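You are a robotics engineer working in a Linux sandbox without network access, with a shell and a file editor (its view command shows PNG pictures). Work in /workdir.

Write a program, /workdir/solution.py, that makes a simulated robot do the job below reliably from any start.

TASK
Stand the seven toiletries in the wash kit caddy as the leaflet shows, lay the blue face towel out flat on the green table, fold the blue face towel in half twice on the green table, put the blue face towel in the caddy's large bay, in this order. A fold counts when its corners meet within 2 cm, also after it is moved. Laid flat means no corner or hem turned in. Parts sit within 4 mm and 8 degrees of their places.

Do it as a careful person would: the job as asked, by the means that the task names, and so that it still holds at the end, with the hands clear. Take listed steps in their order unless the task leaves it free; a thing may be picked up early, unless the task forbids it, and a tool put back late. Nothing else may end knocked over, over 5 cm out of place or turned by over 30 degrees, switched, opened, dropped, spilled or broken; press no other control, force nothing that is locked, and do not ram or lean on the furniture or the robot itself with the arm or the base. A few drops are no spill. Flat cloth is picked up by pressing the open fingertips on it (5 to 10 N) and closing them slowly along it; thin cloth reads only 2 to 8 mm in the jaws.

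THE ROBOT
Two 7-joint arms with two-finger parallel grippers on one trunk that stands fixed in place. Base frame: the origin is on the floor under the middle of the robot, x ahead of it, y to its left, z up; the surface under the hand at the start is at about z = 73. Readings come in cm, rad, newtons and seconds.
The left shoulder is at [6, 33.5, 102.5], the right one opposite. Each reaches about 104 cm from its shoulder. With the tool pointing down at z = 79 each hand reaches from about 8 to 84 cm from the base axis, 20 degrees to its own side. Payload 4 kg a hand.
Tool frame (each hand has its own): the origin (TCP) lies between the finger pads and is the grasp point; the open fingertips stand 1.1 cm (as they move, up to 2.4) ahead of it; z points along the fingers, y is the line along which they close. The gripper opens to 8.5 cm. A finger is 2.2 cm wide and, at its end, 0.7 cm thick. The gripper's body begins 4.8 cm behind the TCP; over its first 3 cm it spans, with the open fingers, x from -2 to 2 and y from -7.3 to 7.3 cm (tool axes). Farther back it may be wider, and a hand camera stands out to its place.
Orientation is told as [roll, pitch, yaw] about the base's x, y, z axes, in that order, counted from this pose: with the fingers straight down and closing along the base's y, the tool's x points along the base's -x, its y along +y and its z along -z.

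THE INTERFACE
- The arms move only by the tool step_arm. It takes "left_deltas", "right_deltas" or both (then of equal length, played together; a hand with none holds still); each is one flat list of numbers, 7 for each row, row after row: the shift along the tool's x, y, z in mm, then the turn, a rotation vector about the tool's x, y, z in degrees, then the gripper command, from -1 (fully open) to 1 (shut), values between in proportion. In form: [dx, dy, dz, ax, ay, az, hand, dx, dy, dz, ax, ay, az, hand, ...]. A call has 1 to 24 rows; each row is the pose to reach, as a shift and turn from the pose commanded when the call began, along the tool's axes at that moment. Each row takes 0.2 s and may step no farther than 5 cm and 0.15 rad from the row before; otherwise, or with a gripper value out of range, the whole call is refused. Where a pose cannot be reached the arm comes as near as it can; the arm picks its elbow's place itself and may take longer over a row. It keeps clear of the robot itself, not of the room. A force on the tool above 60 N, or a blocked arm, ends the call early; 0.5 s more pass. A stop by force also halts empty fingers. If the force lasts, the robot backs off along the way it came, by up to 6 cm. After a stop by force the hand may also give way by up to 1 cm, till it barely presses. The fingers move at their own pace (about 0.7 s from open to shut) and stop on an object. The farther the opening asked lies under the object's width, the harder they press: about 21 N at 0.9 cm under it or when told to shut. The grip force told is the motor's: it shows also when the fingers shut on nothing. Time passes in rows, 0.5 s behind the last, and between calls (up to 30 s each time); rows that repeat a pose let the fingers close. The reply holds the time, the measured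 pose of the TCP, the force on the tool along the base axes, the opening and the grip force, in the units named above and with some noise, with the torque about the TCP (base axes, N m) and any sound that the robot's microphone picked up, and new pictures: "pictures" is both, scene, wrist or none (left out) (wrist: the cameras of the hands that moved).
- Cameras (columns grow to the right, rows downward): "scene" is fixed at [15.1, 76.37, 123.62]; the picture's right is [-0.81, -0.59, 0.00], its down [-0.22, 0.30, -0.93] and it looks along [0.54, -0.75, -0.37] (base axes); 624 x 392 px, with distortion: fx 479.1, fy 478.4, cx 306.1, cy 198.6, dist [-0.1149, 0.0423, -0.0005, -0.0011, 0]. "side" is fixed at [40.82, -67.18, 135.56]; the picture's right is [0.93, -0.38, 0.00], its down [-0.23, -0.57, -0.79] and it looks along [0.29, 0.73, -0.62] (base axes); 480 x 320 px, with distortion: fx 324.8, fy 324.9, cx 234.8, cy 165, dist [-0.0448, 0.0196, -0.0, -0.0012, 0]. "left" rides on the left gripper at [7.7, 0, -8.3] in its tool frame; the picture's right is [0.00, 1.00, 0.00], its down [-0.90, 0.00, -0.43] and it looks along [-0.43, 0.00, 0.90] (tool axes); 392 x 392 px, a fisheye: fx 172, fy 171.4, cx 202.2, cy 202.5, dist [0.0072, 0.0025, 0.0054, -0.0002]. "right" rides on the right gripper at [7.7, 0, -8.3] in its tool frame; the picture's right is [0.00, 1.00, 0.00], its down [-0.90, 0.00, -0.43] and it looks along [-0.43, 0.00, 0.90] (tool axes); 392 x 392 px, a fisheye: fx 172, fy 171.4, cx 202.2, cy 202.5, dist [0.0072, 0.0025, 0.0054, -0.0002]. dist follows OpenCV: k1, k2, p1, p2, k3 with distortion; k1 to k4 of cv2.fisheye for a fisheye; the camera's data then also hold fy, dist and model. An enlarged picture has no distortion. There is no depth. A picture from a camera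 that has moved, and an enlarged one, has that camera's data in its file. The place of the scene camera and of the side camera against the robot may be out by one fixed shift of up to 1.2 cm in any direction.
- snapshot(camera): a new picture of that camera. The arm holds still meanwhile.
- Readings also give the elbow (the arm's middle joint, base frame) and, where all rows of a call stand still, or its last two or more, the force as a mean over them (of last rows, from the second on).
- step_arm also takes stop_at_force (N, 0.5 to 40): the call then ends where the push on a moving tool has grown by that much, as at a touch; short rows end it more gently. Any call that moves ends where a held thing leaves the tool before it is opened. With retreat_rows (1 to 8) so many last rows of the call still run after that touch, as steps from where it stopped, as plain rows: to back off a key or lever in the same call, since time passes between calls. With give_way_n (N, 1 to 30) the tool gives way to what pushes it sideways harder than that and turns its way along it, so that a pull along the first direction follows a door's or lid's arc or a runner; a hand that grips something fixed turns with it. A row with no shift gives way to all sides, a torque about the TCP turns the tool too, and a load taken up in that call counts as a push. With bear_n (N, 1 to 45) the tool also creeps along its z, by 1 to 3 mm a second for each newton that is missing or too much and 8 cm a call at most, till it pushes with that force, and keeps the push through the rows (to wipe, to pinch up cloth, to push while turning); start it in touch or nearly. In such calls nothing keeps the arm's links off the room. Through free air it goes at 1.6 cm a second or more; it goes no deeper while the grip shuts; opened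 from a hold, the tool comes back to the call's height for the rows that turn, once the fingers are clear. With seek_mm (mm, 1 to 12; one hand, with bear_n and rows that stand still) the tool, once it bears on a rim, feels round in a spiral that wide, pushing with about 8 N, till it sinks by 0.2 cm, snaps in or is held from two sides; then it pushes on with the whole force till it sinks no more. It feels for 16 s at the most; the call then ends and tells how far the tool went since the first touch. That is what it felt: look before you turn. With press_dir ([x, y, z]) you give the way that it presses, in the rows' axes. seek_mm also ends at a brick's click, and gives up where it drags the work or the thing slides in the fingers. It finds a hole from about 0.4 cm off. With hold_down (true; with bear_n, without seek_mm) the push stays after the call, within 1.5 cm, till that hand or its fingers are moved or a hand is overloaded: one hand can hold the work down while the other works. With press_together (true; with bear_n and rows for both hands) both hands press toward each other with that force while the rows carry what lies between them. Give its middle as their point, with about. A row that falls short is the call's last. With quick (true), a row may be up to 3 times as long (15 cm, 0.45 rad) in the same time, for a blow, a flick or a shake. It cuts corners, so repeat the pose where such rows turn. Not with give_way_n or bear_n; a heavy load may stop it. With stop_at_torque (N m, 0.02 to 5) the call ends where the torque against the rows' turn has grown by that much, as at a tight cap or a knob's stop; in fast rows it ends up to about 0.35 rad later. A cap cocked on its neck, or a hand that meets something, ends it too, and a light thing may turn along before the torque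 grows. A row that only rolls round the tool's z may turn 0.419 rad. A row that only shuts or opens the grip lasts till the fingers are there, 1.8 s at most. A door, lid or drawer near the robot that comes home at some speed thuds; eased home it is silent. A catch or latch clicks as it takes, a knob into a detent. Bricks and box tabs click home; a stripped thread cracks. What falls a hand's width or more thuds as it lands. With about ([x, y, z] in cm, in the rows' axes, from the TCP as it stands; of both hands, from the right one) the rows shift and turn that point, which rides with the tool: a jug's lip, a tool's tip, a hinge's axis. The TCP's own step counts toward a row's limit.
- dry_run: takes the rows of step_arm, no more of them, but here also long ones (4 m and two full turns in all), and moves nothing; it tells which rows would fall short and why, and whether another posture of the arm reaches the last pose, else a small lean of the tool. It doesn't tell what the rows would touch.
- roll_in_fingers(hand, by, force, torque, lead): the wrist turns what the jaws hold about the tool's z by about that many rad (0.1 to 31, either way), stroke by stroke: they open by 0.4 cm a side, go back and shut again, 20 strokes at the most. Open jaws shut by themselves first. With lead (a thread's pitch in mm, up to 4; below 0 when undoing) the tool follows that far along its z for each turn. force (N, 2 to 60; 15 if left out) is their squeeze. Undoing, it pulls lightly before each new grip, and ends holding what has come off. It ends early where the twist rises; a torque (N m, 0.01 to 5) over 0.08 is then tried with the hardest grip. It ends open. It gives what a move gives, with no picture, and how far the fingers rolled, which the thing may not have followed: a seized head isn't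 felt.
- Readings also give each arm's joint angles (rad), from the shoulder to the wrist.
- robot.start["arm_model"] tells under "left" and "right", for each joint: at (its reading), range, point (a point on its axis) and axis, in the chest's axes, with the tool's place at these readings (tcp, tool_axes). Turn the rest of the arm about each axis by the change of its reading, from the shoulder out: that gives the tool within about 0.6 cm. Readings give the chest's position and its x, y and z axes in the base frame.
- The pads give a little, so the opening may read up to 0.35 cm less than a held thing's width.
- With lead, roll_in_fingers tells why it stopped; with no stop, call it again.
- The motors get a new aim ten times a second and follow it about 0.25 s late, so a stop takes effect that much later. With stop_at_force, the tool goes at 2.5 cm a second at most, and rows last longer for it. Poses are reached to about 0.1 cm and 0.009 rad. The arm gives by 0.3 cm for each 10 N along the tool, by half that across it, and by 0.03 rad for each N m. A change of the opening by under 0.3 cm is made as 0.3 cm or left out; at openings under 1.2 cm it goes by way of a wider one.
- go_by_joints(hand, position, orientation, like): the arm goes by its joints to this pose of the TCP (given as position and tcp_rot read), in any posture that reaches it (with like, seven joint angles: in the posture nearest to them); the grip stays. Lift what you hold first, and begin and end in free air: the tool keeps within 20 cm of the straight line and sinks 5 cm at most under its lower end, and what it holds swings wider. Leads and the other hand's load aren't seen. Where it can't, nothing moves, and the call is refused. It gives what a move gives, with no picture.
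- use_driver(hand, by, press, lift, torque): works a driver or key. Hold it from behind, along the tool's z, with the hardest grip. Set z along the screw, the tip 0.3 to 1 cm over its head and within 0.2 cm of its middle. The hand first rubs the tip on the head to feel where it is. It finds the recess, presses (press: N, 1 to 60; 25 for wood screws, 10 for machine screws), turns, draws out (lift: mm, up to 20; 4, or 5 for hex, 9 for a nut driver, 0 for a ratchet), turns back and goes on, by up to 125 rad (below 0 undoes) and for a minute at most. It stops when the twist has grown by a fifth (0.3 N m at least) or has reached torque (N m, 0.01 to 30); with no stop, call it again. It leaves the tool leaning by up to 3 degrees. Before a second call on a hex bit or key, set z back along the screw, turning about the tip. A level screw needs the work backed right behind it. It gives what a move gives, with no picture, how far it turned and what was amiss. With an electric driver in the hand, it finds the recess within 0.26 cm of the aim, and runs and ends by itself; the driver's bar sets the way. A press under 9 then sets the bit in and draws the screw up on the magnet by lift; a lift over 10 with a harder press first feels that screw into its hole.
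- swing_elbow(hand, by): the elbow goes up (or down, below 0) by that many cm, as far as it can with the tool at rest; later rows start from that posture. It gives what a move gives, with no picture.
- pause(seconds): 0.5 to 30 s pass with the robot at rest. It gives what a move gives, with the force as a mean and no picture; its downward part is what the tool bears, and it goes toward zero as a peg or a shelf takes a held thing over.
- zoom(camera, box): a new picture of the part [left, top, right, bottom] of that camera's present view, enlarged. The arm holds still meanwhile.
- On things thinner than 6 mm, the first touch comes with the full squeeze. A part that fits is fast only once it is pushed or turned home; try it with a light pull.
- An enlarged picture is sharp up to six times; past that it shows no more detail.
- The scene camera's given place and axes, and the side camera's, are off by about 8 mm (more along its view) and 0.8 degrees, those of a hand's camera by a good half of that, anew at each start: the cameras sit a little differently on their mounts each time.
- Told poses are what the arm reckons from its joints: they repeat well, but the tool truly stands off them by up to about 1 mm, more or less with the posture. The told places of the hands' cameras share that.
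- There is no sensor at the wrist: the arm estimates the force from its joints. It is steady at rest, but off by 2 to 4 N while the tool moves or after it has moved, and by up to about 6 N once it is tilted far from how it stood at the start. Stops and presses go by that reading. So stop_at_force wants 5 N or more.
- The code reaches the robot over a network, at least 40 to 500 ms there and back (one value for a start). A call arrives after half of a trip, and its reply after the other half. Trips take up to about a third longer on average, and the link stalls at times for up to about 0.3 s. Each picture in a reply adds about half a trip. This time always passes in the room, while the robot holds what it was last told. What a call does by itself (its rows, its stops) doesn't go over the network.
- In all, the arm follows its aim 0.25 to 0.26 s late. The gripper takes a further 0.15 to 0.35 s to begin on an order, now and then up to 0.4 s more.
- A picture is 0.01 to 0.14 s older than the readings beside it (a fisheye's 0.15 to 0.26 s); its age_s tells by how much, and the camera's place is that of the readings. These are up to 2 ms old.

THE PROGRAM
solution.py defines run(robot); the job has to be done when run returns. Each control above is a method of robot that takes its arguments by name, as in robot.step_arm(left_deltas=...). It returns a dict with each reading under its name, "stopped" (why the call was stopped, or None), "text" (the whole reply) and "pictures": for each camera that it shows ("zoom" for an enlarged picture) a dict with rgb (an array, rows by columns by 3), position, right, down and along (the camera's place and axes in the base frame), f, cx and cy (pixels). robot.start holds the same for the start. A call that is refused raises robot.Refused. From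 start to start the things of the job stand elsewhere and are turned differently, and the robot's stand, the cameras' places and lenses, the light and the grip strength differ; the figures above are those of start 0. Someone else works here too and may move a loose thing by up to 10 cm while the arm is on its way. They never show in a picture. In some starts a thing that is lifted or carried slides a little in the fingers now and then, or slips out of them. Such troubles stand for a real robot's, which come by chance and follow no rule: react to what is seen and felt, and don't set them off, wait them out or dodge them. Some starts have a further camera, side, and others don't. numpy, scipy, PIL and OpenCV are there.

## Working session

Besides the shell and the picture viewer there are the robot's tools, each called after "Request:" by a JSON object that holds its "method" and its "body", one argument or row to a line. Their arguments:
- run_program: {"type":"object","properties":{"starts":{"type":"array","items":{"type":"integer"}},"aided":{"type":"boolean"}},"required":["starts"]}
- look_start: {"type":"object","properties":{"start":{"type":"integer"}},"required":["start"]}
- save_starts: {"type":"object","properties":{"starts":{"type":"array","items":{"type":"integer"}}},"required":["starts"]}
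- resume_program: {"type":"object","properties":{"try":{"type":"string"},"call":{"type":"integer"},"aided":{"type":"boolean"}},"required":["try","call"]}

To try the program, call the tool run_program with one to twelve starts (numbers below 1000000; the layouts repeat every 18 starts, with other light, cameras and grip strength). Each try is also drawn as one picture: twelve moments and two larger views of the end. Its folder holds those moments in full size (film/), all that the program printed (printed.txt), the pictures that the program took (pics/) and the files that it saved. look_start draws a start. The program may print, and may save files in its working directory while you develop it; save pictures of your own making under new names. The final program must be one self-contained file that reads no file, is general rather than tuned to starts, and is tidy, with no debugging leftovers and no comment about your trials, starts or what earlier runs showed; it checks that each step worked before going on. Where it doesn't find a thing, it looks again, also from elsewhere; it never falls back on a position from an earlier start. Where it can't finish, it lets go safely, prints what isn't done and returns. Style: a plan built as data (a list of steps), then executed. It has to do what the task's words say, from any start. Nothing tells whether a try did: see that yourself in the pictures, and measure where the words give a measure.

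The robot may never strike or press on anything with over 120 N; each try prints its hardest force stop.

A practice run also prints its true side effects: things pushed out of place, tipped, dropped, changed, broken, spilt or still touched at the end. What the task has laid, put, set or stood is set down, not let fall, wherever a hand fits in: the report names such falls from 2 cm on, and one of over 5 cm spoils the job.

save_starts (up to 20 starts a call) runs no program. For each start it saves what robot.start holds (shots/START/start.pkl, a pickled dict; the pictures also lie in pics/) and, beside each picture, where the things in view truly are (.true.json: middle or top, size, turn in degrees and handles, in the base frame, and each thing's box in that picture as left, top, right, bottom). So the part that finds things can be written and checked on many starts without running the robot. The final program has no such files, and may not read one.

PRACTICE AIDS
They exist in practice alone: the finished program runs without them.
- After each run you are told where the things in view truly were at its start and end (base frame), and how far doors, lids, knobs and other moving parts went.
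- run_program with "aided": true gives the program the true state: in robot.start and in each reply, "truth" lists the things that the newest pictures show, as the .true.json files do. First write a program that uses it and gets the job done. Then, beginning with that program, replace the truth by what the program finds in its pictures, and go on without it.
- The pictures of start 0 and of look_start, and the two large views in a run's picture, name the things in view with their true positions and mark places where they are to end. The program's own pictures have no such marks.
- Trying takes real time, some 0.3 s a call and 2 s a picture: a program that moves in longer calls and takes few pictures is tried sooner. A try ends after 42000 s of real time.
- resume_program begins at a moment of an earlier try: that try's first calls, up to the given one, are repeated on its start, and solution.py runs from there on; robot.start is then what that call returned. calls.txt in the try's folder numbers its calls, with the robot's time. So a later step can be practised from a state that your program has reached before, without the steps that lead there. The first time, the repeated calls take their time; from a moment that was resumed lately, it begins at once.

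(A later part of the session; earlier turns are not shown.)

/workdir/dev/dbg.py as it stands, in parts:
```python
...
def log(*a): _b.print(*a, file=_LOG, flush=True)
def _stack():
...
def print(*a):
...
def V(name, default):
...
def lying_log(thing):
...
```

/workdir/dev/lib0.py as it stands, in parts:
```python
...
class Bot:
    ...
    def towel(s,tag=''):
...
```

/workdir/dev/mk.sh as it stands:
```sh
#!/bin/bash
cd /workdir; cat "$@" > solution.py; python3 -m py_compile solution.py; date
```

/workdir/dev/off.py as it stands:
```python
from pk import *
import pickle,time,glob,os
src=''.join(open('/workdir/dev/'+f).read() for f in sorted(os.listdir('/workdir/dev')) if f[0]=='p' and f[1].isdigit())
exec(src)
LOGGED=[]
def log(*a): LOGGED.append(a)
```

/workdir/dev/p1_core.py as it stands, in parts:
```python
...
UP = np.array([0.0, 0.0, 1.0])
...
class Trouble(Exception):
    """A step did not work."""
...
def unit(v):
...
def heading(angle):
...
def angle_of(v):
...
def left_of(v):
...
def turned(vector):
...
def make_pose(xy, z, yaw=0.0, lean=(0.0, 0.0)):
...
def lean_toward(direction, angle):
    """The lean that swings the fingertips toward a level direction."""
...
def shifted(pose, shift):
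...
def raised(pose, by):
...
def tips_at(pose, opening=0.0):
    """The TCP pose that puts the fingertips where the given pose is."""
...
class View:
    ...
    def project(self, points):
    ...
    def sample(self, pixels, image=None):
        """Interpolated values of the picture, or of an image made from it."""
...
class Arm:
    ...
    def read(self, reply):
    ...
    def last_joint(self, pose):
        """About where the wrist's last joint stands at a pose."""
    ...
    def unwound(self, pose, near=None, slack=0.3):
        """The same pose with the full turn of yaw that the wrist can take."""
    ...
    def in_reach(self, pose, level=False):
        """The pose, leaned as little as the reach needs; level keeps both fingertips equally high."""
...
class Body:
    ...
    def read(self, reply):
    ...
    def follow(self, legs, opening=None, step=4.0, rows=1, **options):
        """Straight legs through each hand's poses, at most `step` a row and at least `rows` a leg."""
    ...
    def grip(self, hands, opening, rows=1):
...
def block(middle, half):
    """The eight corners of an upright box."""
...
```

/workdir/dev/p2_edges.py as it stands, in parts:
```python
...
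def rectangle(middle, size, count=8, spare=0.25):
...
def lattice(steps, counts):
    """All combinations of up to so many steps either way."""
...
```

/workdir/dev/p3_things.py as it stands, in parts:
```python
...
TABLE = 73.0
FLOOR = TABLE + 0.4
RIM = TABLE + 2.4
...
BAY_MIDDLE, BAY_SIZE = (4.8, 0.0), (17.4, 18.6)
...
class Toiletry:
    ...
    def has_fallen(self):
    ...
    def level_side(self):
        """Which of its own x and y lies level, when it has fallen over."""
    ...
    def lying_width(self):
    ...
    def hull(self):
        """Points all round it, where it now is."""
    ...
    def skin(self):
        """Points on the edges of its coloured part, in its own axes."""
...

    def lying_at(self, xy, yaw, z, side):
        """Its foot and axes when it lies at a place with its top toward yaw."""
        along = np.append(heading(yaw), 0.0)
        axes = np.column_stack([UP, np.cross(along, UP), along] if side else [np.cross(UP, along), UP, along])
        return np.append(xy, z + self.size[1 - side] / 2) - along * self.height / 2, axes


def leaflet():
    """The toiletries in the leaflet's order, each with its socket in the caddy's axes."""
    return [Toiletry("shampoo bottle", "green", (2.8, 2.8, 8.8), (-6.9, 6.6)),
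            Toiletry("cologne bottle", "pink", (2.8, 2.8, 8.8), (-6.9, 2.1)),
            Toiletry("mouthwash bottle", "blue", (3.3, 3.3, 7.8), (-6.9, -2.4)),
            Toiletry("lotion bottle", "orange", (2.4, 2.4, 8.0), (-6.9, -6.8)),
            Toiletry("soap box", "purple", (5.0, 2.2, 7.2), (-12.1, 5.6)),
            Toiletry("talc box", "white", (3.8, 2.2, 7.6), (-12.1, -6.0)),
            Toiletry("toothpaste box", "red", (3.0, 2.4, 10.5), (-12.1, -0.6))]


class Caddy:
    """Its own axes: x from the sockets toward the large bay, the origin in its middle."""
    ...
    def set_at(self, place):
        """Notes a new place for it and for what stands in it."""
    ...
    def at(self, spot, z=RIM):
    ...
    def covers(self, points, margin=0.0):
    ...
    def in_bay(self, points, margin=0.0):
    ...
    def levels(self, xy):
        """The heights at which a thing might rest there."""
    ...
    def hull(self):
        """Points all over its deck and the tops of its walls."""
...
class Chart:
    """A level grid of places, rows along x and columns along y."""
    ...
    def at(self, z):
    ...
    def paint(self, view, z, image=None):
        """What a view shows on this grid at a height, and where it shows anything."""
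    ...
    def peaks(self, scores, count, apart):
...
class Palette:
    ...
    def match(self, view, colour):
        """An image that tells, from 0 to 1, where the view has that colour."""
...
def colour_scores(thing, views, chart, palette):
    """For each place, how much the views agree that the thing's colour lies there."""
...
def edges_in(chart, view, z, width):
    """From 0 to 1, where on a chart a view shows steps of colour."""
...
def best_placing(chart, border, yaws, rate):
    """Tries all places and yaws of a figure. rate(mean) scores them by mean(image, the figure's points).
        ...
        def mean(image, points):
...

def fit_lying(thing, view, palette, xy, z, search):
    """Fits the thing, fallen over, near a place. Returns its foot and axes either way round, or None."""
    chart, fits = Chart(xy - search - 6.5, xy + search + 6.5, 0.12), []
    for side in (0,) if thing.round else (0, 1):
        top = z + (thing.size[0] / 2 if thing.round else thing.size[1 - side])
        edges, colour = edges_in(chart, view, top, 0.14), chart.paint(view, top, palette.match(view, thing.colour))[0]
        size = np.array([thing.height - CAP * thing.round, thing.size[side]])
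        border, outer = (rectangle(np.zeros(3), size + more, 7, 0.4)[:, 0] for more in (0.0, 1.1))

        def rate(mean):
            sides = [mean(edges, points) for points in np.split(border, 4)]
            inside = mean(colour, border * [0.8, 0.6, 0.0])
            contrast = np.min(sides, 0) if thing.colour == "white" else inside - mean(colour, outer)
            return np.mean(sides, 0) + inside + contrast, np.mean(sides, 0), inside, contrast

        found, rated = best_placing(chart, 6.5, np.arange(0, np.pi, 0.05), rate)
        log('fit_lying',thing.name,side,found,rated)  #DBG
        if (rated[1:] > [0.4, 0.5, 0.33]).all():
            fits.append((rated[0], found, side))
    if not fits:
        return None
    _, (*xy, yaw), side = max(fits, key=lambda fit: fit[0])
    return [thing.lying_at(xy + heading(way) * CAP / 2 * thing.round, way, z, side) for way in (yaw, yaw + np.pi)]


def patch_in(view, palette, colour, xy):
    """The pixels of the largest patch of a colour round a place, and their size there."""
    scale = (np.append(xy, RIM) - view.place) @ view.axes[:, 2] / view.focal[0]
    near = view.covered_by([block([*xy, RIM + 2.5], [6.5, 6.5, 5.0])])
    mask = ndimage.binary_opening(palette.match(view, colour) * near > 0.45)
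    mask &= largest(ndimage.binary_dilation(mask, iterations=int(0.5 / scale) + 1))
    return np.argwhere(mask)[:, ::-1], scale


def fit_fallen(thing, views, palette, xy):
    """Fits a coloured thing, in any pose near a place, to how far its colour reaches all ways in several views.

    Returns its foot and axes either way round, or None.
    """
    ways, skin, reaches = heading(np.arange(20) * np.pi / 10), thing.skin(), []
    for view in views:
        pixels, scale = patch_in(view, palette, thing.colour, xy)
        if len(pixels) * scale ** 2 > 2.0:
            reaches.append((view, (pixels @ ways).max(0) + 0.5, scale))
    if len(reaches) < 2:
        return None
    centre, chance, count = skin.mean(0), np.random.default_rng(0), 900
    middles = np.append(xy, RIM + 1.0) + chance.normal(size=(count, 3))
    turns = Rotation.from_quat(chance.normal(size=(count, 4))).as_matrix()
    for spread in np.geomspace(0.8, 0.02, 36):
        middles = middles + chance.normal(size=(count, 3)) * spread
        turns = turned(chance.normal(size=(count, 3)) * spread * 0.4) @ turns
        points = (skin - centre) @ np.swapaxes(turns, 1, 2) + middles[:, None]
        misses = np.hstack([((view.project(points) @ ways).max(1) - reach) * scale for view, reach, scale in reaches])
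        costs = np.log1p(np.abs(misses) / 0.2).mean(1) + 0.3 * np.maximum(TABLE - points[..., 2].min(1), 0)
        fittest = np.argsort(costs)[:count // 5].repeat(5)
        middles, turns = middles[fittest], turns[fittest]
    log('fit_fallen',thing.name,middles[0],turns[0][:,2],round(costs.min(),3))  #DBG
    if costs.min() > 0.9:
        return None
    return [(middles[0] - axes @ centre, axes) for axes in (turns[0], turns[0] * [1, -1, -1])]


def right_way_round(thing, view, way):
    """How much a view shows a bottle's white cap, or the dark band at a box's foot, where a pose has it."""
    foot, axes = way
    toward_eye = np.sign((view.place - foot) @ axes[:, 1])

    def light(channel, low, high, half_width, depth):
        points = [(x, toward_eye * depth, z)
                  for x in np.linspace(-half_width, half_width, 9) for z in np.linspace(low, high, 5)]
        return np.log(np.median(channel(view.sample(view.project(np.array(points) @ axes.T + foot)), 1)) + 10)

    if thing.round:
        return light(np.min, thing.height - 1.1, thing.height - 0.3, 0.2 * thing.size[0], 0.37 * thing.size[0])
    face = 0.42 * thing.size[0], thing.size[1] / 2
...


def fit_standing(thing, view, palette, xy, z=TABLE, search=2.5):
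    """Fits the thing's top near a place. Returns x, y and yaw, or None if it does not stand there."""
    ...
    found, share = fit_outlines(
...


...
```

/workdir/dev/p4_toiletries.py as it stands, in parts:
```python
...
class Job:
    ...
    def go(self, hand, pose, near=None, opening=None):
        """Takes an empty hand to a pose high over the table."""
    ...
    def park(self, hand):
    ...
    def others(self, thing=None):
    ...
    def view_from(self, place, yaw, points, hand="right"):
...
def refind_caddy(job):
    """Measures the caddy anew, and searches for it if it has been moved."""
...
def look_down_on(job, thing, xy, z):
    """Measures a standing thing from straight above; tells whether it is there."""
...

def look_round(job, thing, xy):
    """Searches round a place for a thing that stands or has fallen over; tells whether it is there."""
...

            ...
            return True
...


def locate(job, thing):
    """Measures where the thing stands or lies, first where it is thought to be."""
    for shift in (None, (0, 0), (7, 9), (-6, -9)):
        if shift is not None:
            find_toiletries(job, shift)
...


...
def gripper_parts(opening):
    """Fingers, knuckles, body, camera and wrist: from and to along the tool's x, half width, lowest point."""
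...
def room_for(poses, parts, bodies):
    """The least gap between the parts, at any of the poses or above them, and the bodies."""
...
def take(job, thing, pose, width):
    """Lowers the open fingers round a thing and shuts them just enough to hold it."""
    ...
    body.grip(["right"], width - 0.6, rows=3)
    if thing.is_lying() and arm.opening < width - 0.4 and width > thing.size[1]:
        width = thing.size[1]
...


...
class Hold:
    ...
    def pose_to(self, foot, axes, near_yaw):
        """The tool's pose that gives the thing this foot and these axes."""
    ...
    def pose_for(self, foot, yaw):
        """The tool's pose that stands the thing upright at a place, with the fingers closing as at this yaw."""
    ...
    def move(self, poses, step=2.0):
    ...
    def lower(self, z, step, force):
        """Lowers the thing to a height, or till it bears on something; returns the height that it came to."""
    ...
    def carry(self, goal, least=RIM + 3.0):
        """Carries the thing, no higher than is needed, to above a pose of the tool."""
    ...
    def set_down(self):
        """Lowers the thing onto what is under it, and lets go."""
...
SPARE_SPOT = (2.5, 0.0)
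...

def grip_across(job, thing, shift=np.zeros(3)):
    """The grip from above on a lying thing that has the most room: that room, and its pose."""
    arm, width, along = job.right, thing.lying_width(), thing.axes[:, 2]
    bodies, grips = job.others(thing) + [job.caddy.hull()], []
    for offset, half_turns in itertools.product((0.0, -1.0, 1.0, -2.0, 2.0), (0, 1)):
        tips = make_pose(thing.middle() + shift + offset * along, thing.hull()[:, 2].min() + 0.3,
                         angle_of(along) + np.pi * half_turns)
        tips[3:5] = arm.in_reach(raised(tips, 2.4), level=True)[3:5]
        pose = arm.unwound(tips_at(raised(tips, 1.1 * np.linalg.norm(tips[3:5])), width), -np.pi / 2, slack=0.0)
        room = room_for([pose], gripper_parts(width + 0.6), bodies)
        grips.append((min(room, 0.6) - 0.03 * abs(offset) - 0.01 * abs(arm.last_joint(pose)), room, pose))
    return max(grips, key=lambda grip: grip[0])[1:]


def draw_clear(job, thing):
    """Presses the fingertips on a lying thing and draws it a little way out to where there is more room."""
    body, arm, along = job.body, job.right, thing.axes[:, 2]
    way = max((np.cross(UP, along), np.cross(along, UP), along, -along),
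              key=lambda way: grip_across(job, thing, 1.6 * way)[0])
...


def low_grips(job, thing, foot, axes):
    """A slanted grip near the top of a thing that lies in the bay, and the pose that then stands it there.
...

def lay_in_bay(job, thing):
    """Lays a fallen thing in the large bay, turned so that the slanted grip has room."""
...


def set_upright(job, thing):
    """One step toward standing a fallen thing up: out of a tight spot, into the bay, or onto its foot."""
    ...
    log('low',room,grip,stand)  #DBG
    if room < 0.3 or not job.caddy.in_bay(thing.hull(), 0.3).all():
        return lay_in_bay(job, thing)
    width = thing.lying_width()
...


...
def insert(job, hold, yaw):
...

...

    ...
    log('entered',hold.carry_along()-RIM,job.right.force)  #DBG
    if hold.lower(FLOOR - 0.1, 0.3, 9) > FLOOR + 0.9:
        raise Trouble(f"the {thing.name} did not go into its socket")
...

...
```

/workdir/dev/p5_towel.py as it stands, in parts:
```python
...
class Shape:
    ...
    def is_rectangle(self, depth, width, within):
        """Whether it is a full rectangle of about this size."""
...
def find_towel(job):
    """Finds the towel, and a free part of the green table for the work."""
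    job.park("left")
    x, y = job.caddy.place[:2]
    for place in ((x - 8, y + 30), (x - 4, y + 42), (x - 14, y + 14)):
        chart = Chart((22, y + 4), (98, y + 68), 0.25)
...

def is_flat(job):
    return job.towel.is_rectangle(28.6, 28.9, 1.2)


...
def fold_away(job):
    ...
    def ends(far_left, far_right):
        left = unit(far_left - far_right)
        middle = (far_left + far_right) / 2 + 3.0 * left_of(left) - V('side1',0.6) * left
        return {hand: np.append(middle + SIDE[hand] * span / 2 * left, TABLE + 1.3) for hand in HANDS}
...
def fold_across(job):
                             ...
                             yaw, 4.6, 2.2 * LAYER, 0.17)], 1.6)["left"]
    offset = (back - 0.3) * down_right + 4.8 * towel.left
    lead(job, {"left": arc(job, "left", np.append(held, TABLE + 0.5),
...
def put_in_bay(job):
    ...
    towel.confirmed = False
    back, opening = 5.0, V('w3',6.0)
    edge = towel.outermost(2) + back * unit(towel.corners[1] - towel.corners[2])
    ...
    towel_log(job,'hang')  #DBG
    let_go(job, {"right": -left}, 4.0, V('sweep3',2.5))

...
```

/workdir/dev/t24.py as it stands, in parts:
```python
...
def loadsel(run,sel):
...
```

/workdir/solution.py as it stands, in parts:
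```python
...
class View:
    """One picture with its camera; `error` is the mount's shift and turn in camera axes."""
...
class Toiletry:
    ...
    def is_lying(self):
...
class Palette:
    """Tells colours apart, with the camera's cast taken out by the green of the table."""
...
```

```bash
cd /workdir/dev && python3 - <<'E'
s=open('p3_things.py').read()
# white-only flat fit
a=s.index('def fit_lying('); b=s.index('def patch_in(')
s=s[:a]+'''def fit_lying(thing, view, palette, xy, z, search):
    """Fits a pale box, lying flat near a place, to the edges in a view. Returns its middle and axes, or None."""
    chart, fits = Chart(xy - search - 6.5, xy + search + 6.5, 0.12), []
    for side in (0, 1):
        top = z + thing.size[1 - side]
        edges, colour = edges_in(chart, view, top, 0.14), chart.paint(view, top, palette.match(view, thing.colour))[0]
        border = rectangle(np.zeros(3), (thing.height, thing.size[side]), 7, 0.4)[:, 0]

        def rate(mean):
            sides = [mean(edges, points) for points in np.split(border, 4)]
            merits = np.mean(sides, 0), mean(colour, border * [0.8, 0.6, 0.0]), np.min(sides, 0)
            return sum(merits), *merits

        found, rated = best_placing(chart, 6.5, np.arange(0, np.pi, 0.05), rate)
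        log('fit_lying',thing.name,side,found,rated)  #DBG
        if (rated[1:] > [0.4, 0.5, 0.33]).all():
            fits.append((rated[0], np.append(found[:2], (z + top) / 2), lying_axes(found[2], side)))
    return max(fits, key=lambda fit: fit[0])[1:] if fits else None


'''+s[b:]
a=s.index('    def lying_at(self'); b=s.index('def leaflet(')
s=s[:a]+'''    def set_middle(self, middle, axes):
        self.foot, self.axes = middle - axes[:, 2] * self.height / 2, axes


def lying_axes(yaw, side):
    """The axes of a thing that lies flat with its top toward yaw, and with its x (side 0) or its y level."""
    along = np.append(heading(yaw), 0.0)
    return np.column_stack([UP, np.cross(along, UP), along] if side else [np.cross(UP, along), UP, along])


'''+s[b:]
s=s.replace('''    Returns its foot and axes either way round, or None.
    """
    ways, skin''','''    Returns its middle and axes, or None.
    """
    ways, skin''')
s=s.replace('''        fittest = np.argsort(costs)[:count // 5].repeat(5)
        middles, turns = middles[fittest], turns[fittest]
''','''        fittest = np.argsort(costs)[:count // 5].repeat(5)
        middles, turns = middles[fittest], turns[fittest]
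        turns[1::5] *= [1, -1, -1]
''')
s=s.replace('''    if costs.min() > 0.9:
        return None
    return [(middles[0] - axes @ centre, axes) for axes in (turns[0], turns[0] * [1, -1, -1])]
''','''    axes = turns[0]
    if thing.round:
        level = unit(np.cross(UP, axes[:, 2]))
        axes = np.column_stack([level, np.cross(axes[:, 2], level), axes[:, 2]])
    return (middles[0] + axes[:, 2] * (thing.height / 2 - centre[2]), axes) if costs.min() < 1.0 else None
''')
a=s.index('def right_way_round('); b=s.index('def fit_standing(')
s=s[:a]+'''def band_at_foot(thing, view):
    """How much darker a view shows a box's face at its foot, where its dark band belongs, than farther up."""
    toward_eye = np.sign((view.place - thing.foot) @ thing.axes[:, 1])

    def light(low, high):
        points = [(x * thing.size[0], toward_eye * thing.size[1] / 2, z)
                  for x in np.linspace(-0.42, 0.42, 9) for z in np.linspace(low, high, 5)]
        return np.log(np.median(view.sample(view.project(np.array(points) @ thing.axes.T + thing.foot)).max(1)) + 10)

    facing = abs(unit(view.place - thing.middle()) @ thing.axes[:, 1])
    return (light(2.1, 2.9) - light(0.25, 0.9)) * facing


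'''+s[b:]
open('p3_things.py','w').write(s)

s=open('p4_toiletries.py').read()
a=s.index('def look_round('); b=s.index('def locate(')
s=s[:a]+'''def view_round(job, xy, half, eye=(0, 0, 30)):
    return job.view_from(np.append(xy, TABLE) + eye, -np.pi / 2, block([*xy, RIM + 1], [half, half, 2]))


def stands_near(job, thing, xy):
    return any(look_down_on(job, thing, xy, level) for level in job.caddy.levels(xy))


def turn_right_way(thing, views):
    """Turns the noted pose of a fallen box end for end if the views speak for that."""
    merits = {}
    for _ in range(2):
        thing.set_middle(thing.middle(), thing.axes * [1, -1, -1])
        merits[sum(band_at_foot(thing, view) for view in views)] = thing.axes
    log('way round',np.array(list(merits)))  #DBG
    thing.set_middle(thing.middle(), merits[max(merits)])


def look_for_coloured(job, thing, xy):
    """Searches round a place for a coloured thing in any pose; tells whether it is there."""
    palette = job.palettes["right"]
    for _ in range(2):
        views = [view_round(job, xy, 9.5, eye) for eye in ((0, 0, 30), (0, -14, 26), (-14, 0, 26), (0, 9, 28))]
        chart, before = Chart(xy - 13, xy + 13, 0.25), xy
        xy, score = next(chart.peaks(colour_scores(thing, views, chart, palette), 1, 1.0))
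        log('colour peak',xy,score)  #DBG
        if score < 0.15 or np.linalg.norm(xy - before) < 4.5:
            break
    found = fit_fallen(thing, views, palette, xy) if score > 0.15 else None
    if found is None:
        return False
    middle, axes = found
    if abs(axes[2, 2]) > 0.95 and stands_near(job, thing, middle[:2]):
        return True
    thing.set_middle(middle, axes)
    side, level = thing.level_side(), job.caddy.levels(middle[:2])[0]
    if abs(axes[2, 2]) < 0.15 and thing.hull()[:, 2].min() < level + 0.6:
        thing.set_middle(np.append(middle[:2], level + thing.size[1 - side] / 2), lying_axes(angle_of(axes[:, 2]), side))
    if not thing.round:
        turn_right_way(thing, views)
    lying_log(thing)  #DBG
    return thing.has_fallen()


def look_for_white(job, thing, xy):
    """Searches round a place for a white box that stands or lies; tells whether it is there."""
    caddy, palette, view = job.caddy, job.palettes["right"], view_round(job, xy, 14)
    for z in (FLOOR, RIM) if caddy.covers(xy, 5.0) else (TABLE,):
        found = fit_standing(thing, view, palette, xy, z, search=5.0)
        if found is not None and stands_near(job, thing, found[:2]):
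            return True
    for search in (7.0, 2.0):
        found = fit_lying(thing, view, palette, xy, caddy.levels(xy)[0], search)
        if found is None:
            return False
        thing.set_middle(*found)
        xy, sideways = thing.middle()[:2], left_of(thing.axes[:, 2])
        view = view_round(job, xy, 8.5, (*(9.0 * sideways * -np.sign(sideways[0]) * (search < 7.0)), 30))
    turn_right_way(thing, [view])
    lying_log(thing)  #DBG
    return True


'''+s[b:]
s=s.replace('''    for shift in (None, (0, 0), (7, 9), (-6, -9)):
        if shift''','''    look_round = look_for_white if thing.colour == "white" else look_for_coloured
    for shift in (None, (0, 0), (7, 9), (-6, -9)):
        if shift''')
s=s.replace('is_lying()','has_fallen()')
a=s.index('def grip_across('); b=s.index('def draw_clear(')
s=s[:a]+'''def grip_across(job, thing, shift=np.zeros(3)):
    """The grip from above on a fallen thing that has the most room: that room, and its pose."""
    arm, width, heights = job.right, thing.lying_width(), thing.hull()[:, 2]
    yaw = angle_of(thing.axes[:, thing.level_side()]) - np.pi / 2
    bodies, grips = job.others(thing) + [job.caddy.hull()], []
    for offset, half_turns in itertools.product((0.0, -1.0, 1.0, -2.0, 2.0), (0, 1)):
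        spot = thing.middle() + shift + offset * thing.axes[:, 2]
        tips = make_pose(spot, max(heights.min() + 0.3, spot[2] - 1.6, heights.max() - 5.5), yaw + np.pi * half_turns)
        tips[3:5] = arm.in_reach(raised(tips, 2.4), level=True)[3:5]
        pose = arm.unwound(tips_at(raised(tips, 1.1 * np.linalg.norm(tips[3:5])), width), -np.pi / 2, slack=0.0)
        room = room_for([pose], gripper_parts(width + 0.6), bodies) if tips[2] < spot[2] - 0.6 else 0.0
        grips.append((min(room, 0.6) - 0.03 * abs(offset) - 0.01 * abs(arm.last_joint(pose)), room, pose))
    return max(grips, key=lambda grip: grip[0])[1:]


'''+s[b:]
s=s.replace('''    body, arm, along = job.body, job.right, thing.axes[:, 2]
    way = max(''','''    body, arm, along = job.body, job.right, unit(thing.axes[:, 2] * [1, 1, 0])
    way = max(''')
a=s.index('def lay_in_bay('); b=s.index('def set_upright(')
s=s[:a]+'''def lay_in_bay(job, hold):
    """Lays a held thing flat in the large bay, turned so that the slanted grip has room."""
    caddy, arm, thing, options = job.caddy, job.right, hold.thing, []
    along, yaw_now = thing.axes[:, 2], arm.pose[5]
    flat = turned(unit(np.cross(UP, along)) * np.clip(np.arcsin(along[2]), -0.8, 0.8)) @ thing.axes
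    for spot, yaw in itertools.product(lattice((2.0, 1.5), (2, 1)) + BAY_MIDDLE, (1.6, 1.85, 2.1, 2.35)):
        for turn in caddy.place[2] + np.array([yaw, -yaw]) - angle_of(along):
            axes = turned([0.0, 0.0, turn]) @ flat
            foot = caddy.at(spot, FLOOR + thing.size[1 - thing.level_side()] / 2) - axes[:, 2] * thing.height / 2
            goal = arm.unwound(hold.pose_to(foot, axes, yaw_now + turn), slack=0.0)
            room = min(low_grips(job, thing, foot, axes)[0],
                       room_for([goal], gripper_parts(hold.width + 1.0), job.others(thing) + [caddy.hull()]))
            stretch = abs(arm.stretch(raised(goal, 9.0))) + abs(arm.stretch(goal))
            options.append((min(room, 1.5) - stretch - 0.1 * abs(goal[5] - yaw_now), goal))
    log('lay',max(options, key=lambda option: option[0]))  #DBG
    hold.carry(max(options, key=lambda option: option[0])[1], RIM + 1.5)
    hold.set_down()


def stand_in_bay(job, hold):
    """Stands a held thing, which was only leaning, on its foot in the large bay."""
    arm, spot = job.right, job.caddy.at(SPARE_SPOT, FLOOR)
    goals = [arm.unwound(hold.pose_for(spot, yaw), slack=0.0) for yaw in np.arange(0, 2 * np.pi, 0.4)]
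    hold.carry(max(goals, key=lambda goal: min(room_for([goal], gripper_parts(hold.width + 1.0), job.others(hold.thing)), 1.5)
                   - abs(arm.stretch(raised(goal, 6.0))) - 0.1 * abs(goal[5] - arm.pose[5])), RIM + 1.5)
    hold.set_down()


def move_to_bay(job, thing):
    """Takes a fallen thing from above and sets it down in the large bay."""
    room, pose = grip_across(job, thing)
    log('across',room,pose)  #DBG
    if room < 0.1:
        return draw_clear(job, thing)
    width = thing.lying_width()
    job.go("right", raised(pose, 12.0), pose[5], width + min(0.6 + room, 2.0))
    job.body.move({"right": raised(pose, 6.0)}, step=2.0)
    hold = take(job, thing, pose, width)
    (stand_in_bay if thing.axes[2, 2] > 0.72 else lay_in_bay)(job, hold)


'''+s[b:]
s=s.replace('''    if room < 0.3 or not job.caddy.in_bay(thing.hull(), 0.3).all():
        return lay_in_bay(job, thing)''','''    if room < 0.3 or abs(thing.axes[2, 2]) > 0.01 or not job.caddy.in_bay(thing.hull(), 0.3).all():
        return move_to_bay(job, thing)''')
s=s.replace('''    if hold.lower(FLOOR - 0.1, 0.3, 9) > FLOOR + 0.9:''','''    if hold.lower(FLOOR - 1.5, 0.2, 9) > FLOOR + 0.9:''')
open('p4_toiletries.py','w').write(s)
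E
grep -n "lying_at\|right_way_round\|is_lying" p[1-6]_*.py; sed -n '/^def fit_standing/,/^def still_stands/p' p3_things.py
```

```text
def fit_standing(thing, view, palette, xy, z=TABLE, search=2.5):
    """Fits the thing's top near a place. Returns x, y and yaw, or None if it does not stand there."""
    chart = Chart(np.array(xy) - search - 4, np.array(xy) + search + 4, 0.06)
    edges, rim = edges_in(chart, view, z + thing.height, 0.08), thing.top()[:, 0]
    lid = chart.paint(view, z + thing.height, palette.match(view, thing.top_colour))[0]
    rough, _ = best_placing(chart, 4.0, [0.0] if thing.round else np.arange(0, np.pi, 0.06),
                            lambda mean: [mean(edges, rim) + mean(lid - edges, 0.8 * rim) - 0.3 * mean(lid, 1.25 * rim)])
    found, share = fit_outlines(
        lambda p: [(view, placed(thing.top(), [p[0], p[1], z], turned([0, 0, p[2]])))],
        rough, (0.2, 0.12), spread=(1, 1, 0.01 if thing.round else 1))
    log('fit_standing',thing.name,found,round(share,2))  #DBG
    fits = share > (0.45 if thing.round else 0.6)
    return found if fits and shows_colours(thing, view, palette, [*found[:2], z], found[2]) else None


def shows_colours(thing, view, palette, foot, yaw):
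    """Whether the view has the thing's colours where it would stand."""
    def share(points, colour):
        return view.sample(view.project(points @ turned([0, 0, yaw]).T + foot), palette.match(view, colour)).mean()

    body = np.vstack([thing.section(thing.height - depth, 0.93)[:, 0] for depth in (2.7, 4.0)])
    log('colours',round(share(thing.top()[:, 0] * [0.7, 0.7, 1], thing.top_colour),2),round(share(body, thing.colour),2))  #DBG
    return (share(thing.top()[:, 0] * [0.7, 0.7, 1], thing.top_colour) > 0.65
            and (not thing.round or share(body, thing.colour) > 0.06))


def still_stands(thing, view, palette):
```

```bash
cd /workdir/dev && python3 - <<'E'
s=open('p5_towel.py').read()
s=s.replace("3.0 * left_of(left) - V('side1',0.6) * left","2.8 * left_of(left) - 0.6 * left").replace("4.8 * towel.left","4.15 * towel.left").replace("V('w3',6.0)","6.0").replace("V('sweep3',2.5)","2.5")
s=s.replace('''def is_flat(job):
    return job.towel.is_rectangle(28.6, 28.9, 1.2)''','''def is_flat(job):
    """Whether the towel shows its full square; drawn out only once, it has to do so beyond doubt."""
    return job.towel.is_rectangle(28.6, 28.9, 1.25 if job.tries[lay_out] else 0.75)''')
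s=s.replace('''    job.park("left")
    refind_caddy(job)
    towel.confirmed''','''    if any(caddy.in_bay(hull).any() for hull in job.others()):
        raise Trouble("the large bay is not free")
    job.park("left")
    refind_caddy(job)
    towel.confirmed''')
open('p5_towel.py','w').write(s)
E
cat > e9.py <<'E'

_DROPS=None
def drop_now(hold):
    global _DROPS
    job=hold.job; body,arm=job.body,job.right
    if _DROPS is None:
        rng=np.random.default_rng(_K); _DROPS={job.toiletries[i].name:(w,rng.uniform(-1,1,3)) for i,w in zip(rng.choice(7,2,replace=False),rng.choice(['wall','bay','edge','deck'],2))}
    if hold.thing.name not in _DROPS or 'carry<insert' not in _stack(): return
    where,r=_DROPS.pop(hold.thing.name); log('INJECT',hold.thing.name,where)
    spot={'wall':(4.8+4*r[0],np.sign(r[1])*(9.6+3*r[2])),'bay':(4.8+4*r[0],4*r[1]),'edge':(-1+r[0],5*r[1])}.get(where)
    if spot: hold.carry(np.r_[job.caddy.at(spot)[:2],arm.pose[2:]]); body.follow({'right':raised(arm.pose,-1.5)})
    else: body.follow({'right':shifted(arm.pose,[1.5*r[0],1.5*r[1],0])})
    body.follow({'right':shifted(arm.pose,[0,0,0,*lean_toward(heading(r[2]*np.pi),0.45 if spot else 0.1)])})
    body.grip(['right'],hold.width+1.5,3); body.follow({'right':raised(arm.pose,6.0)}); body.grip(['right'],hold.width-.6,3)
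E
python3 - <<'E'
from off import *
c=Caddy(leaflet()); c.set_at(np.array([60,-20,0.1]))
for t in c.toiletries: t.stowed=True
c.set_at(c.place); print([c.in_bay(t.hull()).any() for t in c.toiletries])
E
cd /workdir && dev/mk.sh dev/p[1-6]_*.py dev/e9.py dev/dbg.py && python3 dev/lint.py -u | tail -30
```

```text
[np.False_, np.False_, np.False_, np.False_, np.False_, np.False_, np.False_]
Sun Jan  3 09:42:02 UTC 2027Traceback (most recent call last):
  File "/workdir/dev/lint.py", line 2, in <module>
    src=open(sys.argv[1] if len(sys.argv)>1 else '/workdir/solution.py').read()
        ~~~~^^^^^^^^^^^^^^^^^^^^^^^^^^^^^^^^^^^^^^^^^^^^^^^^^^^^^^^^^^^^
FileNotFoundError: [Errno 2] No such file or directory: '-u'
```

```bash
cd /workdir && python3 dev/lint.py solution.py | grep -v "long" | tail -20; cd dev; python3 - <<'E'
# synthetic check of fit_fallen + grips with planned views
from t26 import *
import types
run='/workdir/runs/014_start219'; d=loadsel(run,lambda d:d['n']==97)[0]; base=d['pic']
rng=np.random.default_rng(1)
def cam(place,target):
    al=unit(np.array(target)-place); r=unit(np.cross(al,[0,-1,0.01])); dn=np.cross(al,r); dist=np.linalg.norm(np.array(target)-place)
    return dict(position=place,right=r,down=dn,along=al,f=196/11*dist,cx=196,cy=196)
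col={'green':(40,170,70),'purple':(140,90,210),'blue':(40,110,230),'red':(210,40,40),'orange':(240,150,40),'pink':(230,120,190)}
for k in range(12):
    th=[t for t in leaflet() if t.colour!='white'][k%6]; tilt=rng.uniform(.3,1.57)
    ax=turned([0,0,rng.uniform(0,6.28)])@turned([tilt,0,0]); th.set_middle(np.array([60,-25,77.]),ax); th.foot[2]+=FLOOR-th.hull()[:,2].min(); m=th.middle(); views=[]
    for e in ((0,0,30),(0,-14,26),(-14,0,26),(0,9,28)):
        p=cam(np.array([61,-24,73.])+e,[61,-24,76]); p['rgb']=np.full((392,392,3),200,np.uint8); v=View(p)
        cv2.fillConvexPoly(p['rgb'],cv2.convexHull(np.int32(v.project(th.skin()@th.axes.T+th.foot)+.5)),col[th.colour]); views.append(v)
    f=fit_fallen(th,views,Palette(),m[:2]+[.7,-.7]); print(th.name[:5],f[0]-m,round(np.degrees(np.arccos(np.clip(f[1][:,2]@ax[:,2],-1,1)))),round(np.degrees(tilt)),LOGGED[-1][-1])
E
```

```text
undefined self in top
shamp [-0.02 -0.01  0.04] 1 54 0.123
colog [-0.01  0.01  0.04] 1 28 0.121
mouth [ 0.02  0.02 -0.01] 1 40 0.106
lotio [0.   0.02 0.07] 2 77 0.137
soap  [-0.    0.01  0.03] 180 57 0.084
tooth [-0.01 -0.    0.  ] 180 72 0.092
shamp [-0.01 -0.01  0.02] 1 41 0.109
colog [0.   0.03 0.  ] 1 39 0.115
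mouth [0.01 0.   0.04] 1 27 0.112
lotio [0.02 0.01 0.02] 1 32 0.115
soap  [-0.   -0.01  0.02] 0 72 0.1
tooth [0.01 0.01 0.04] 180 52 0.095
```

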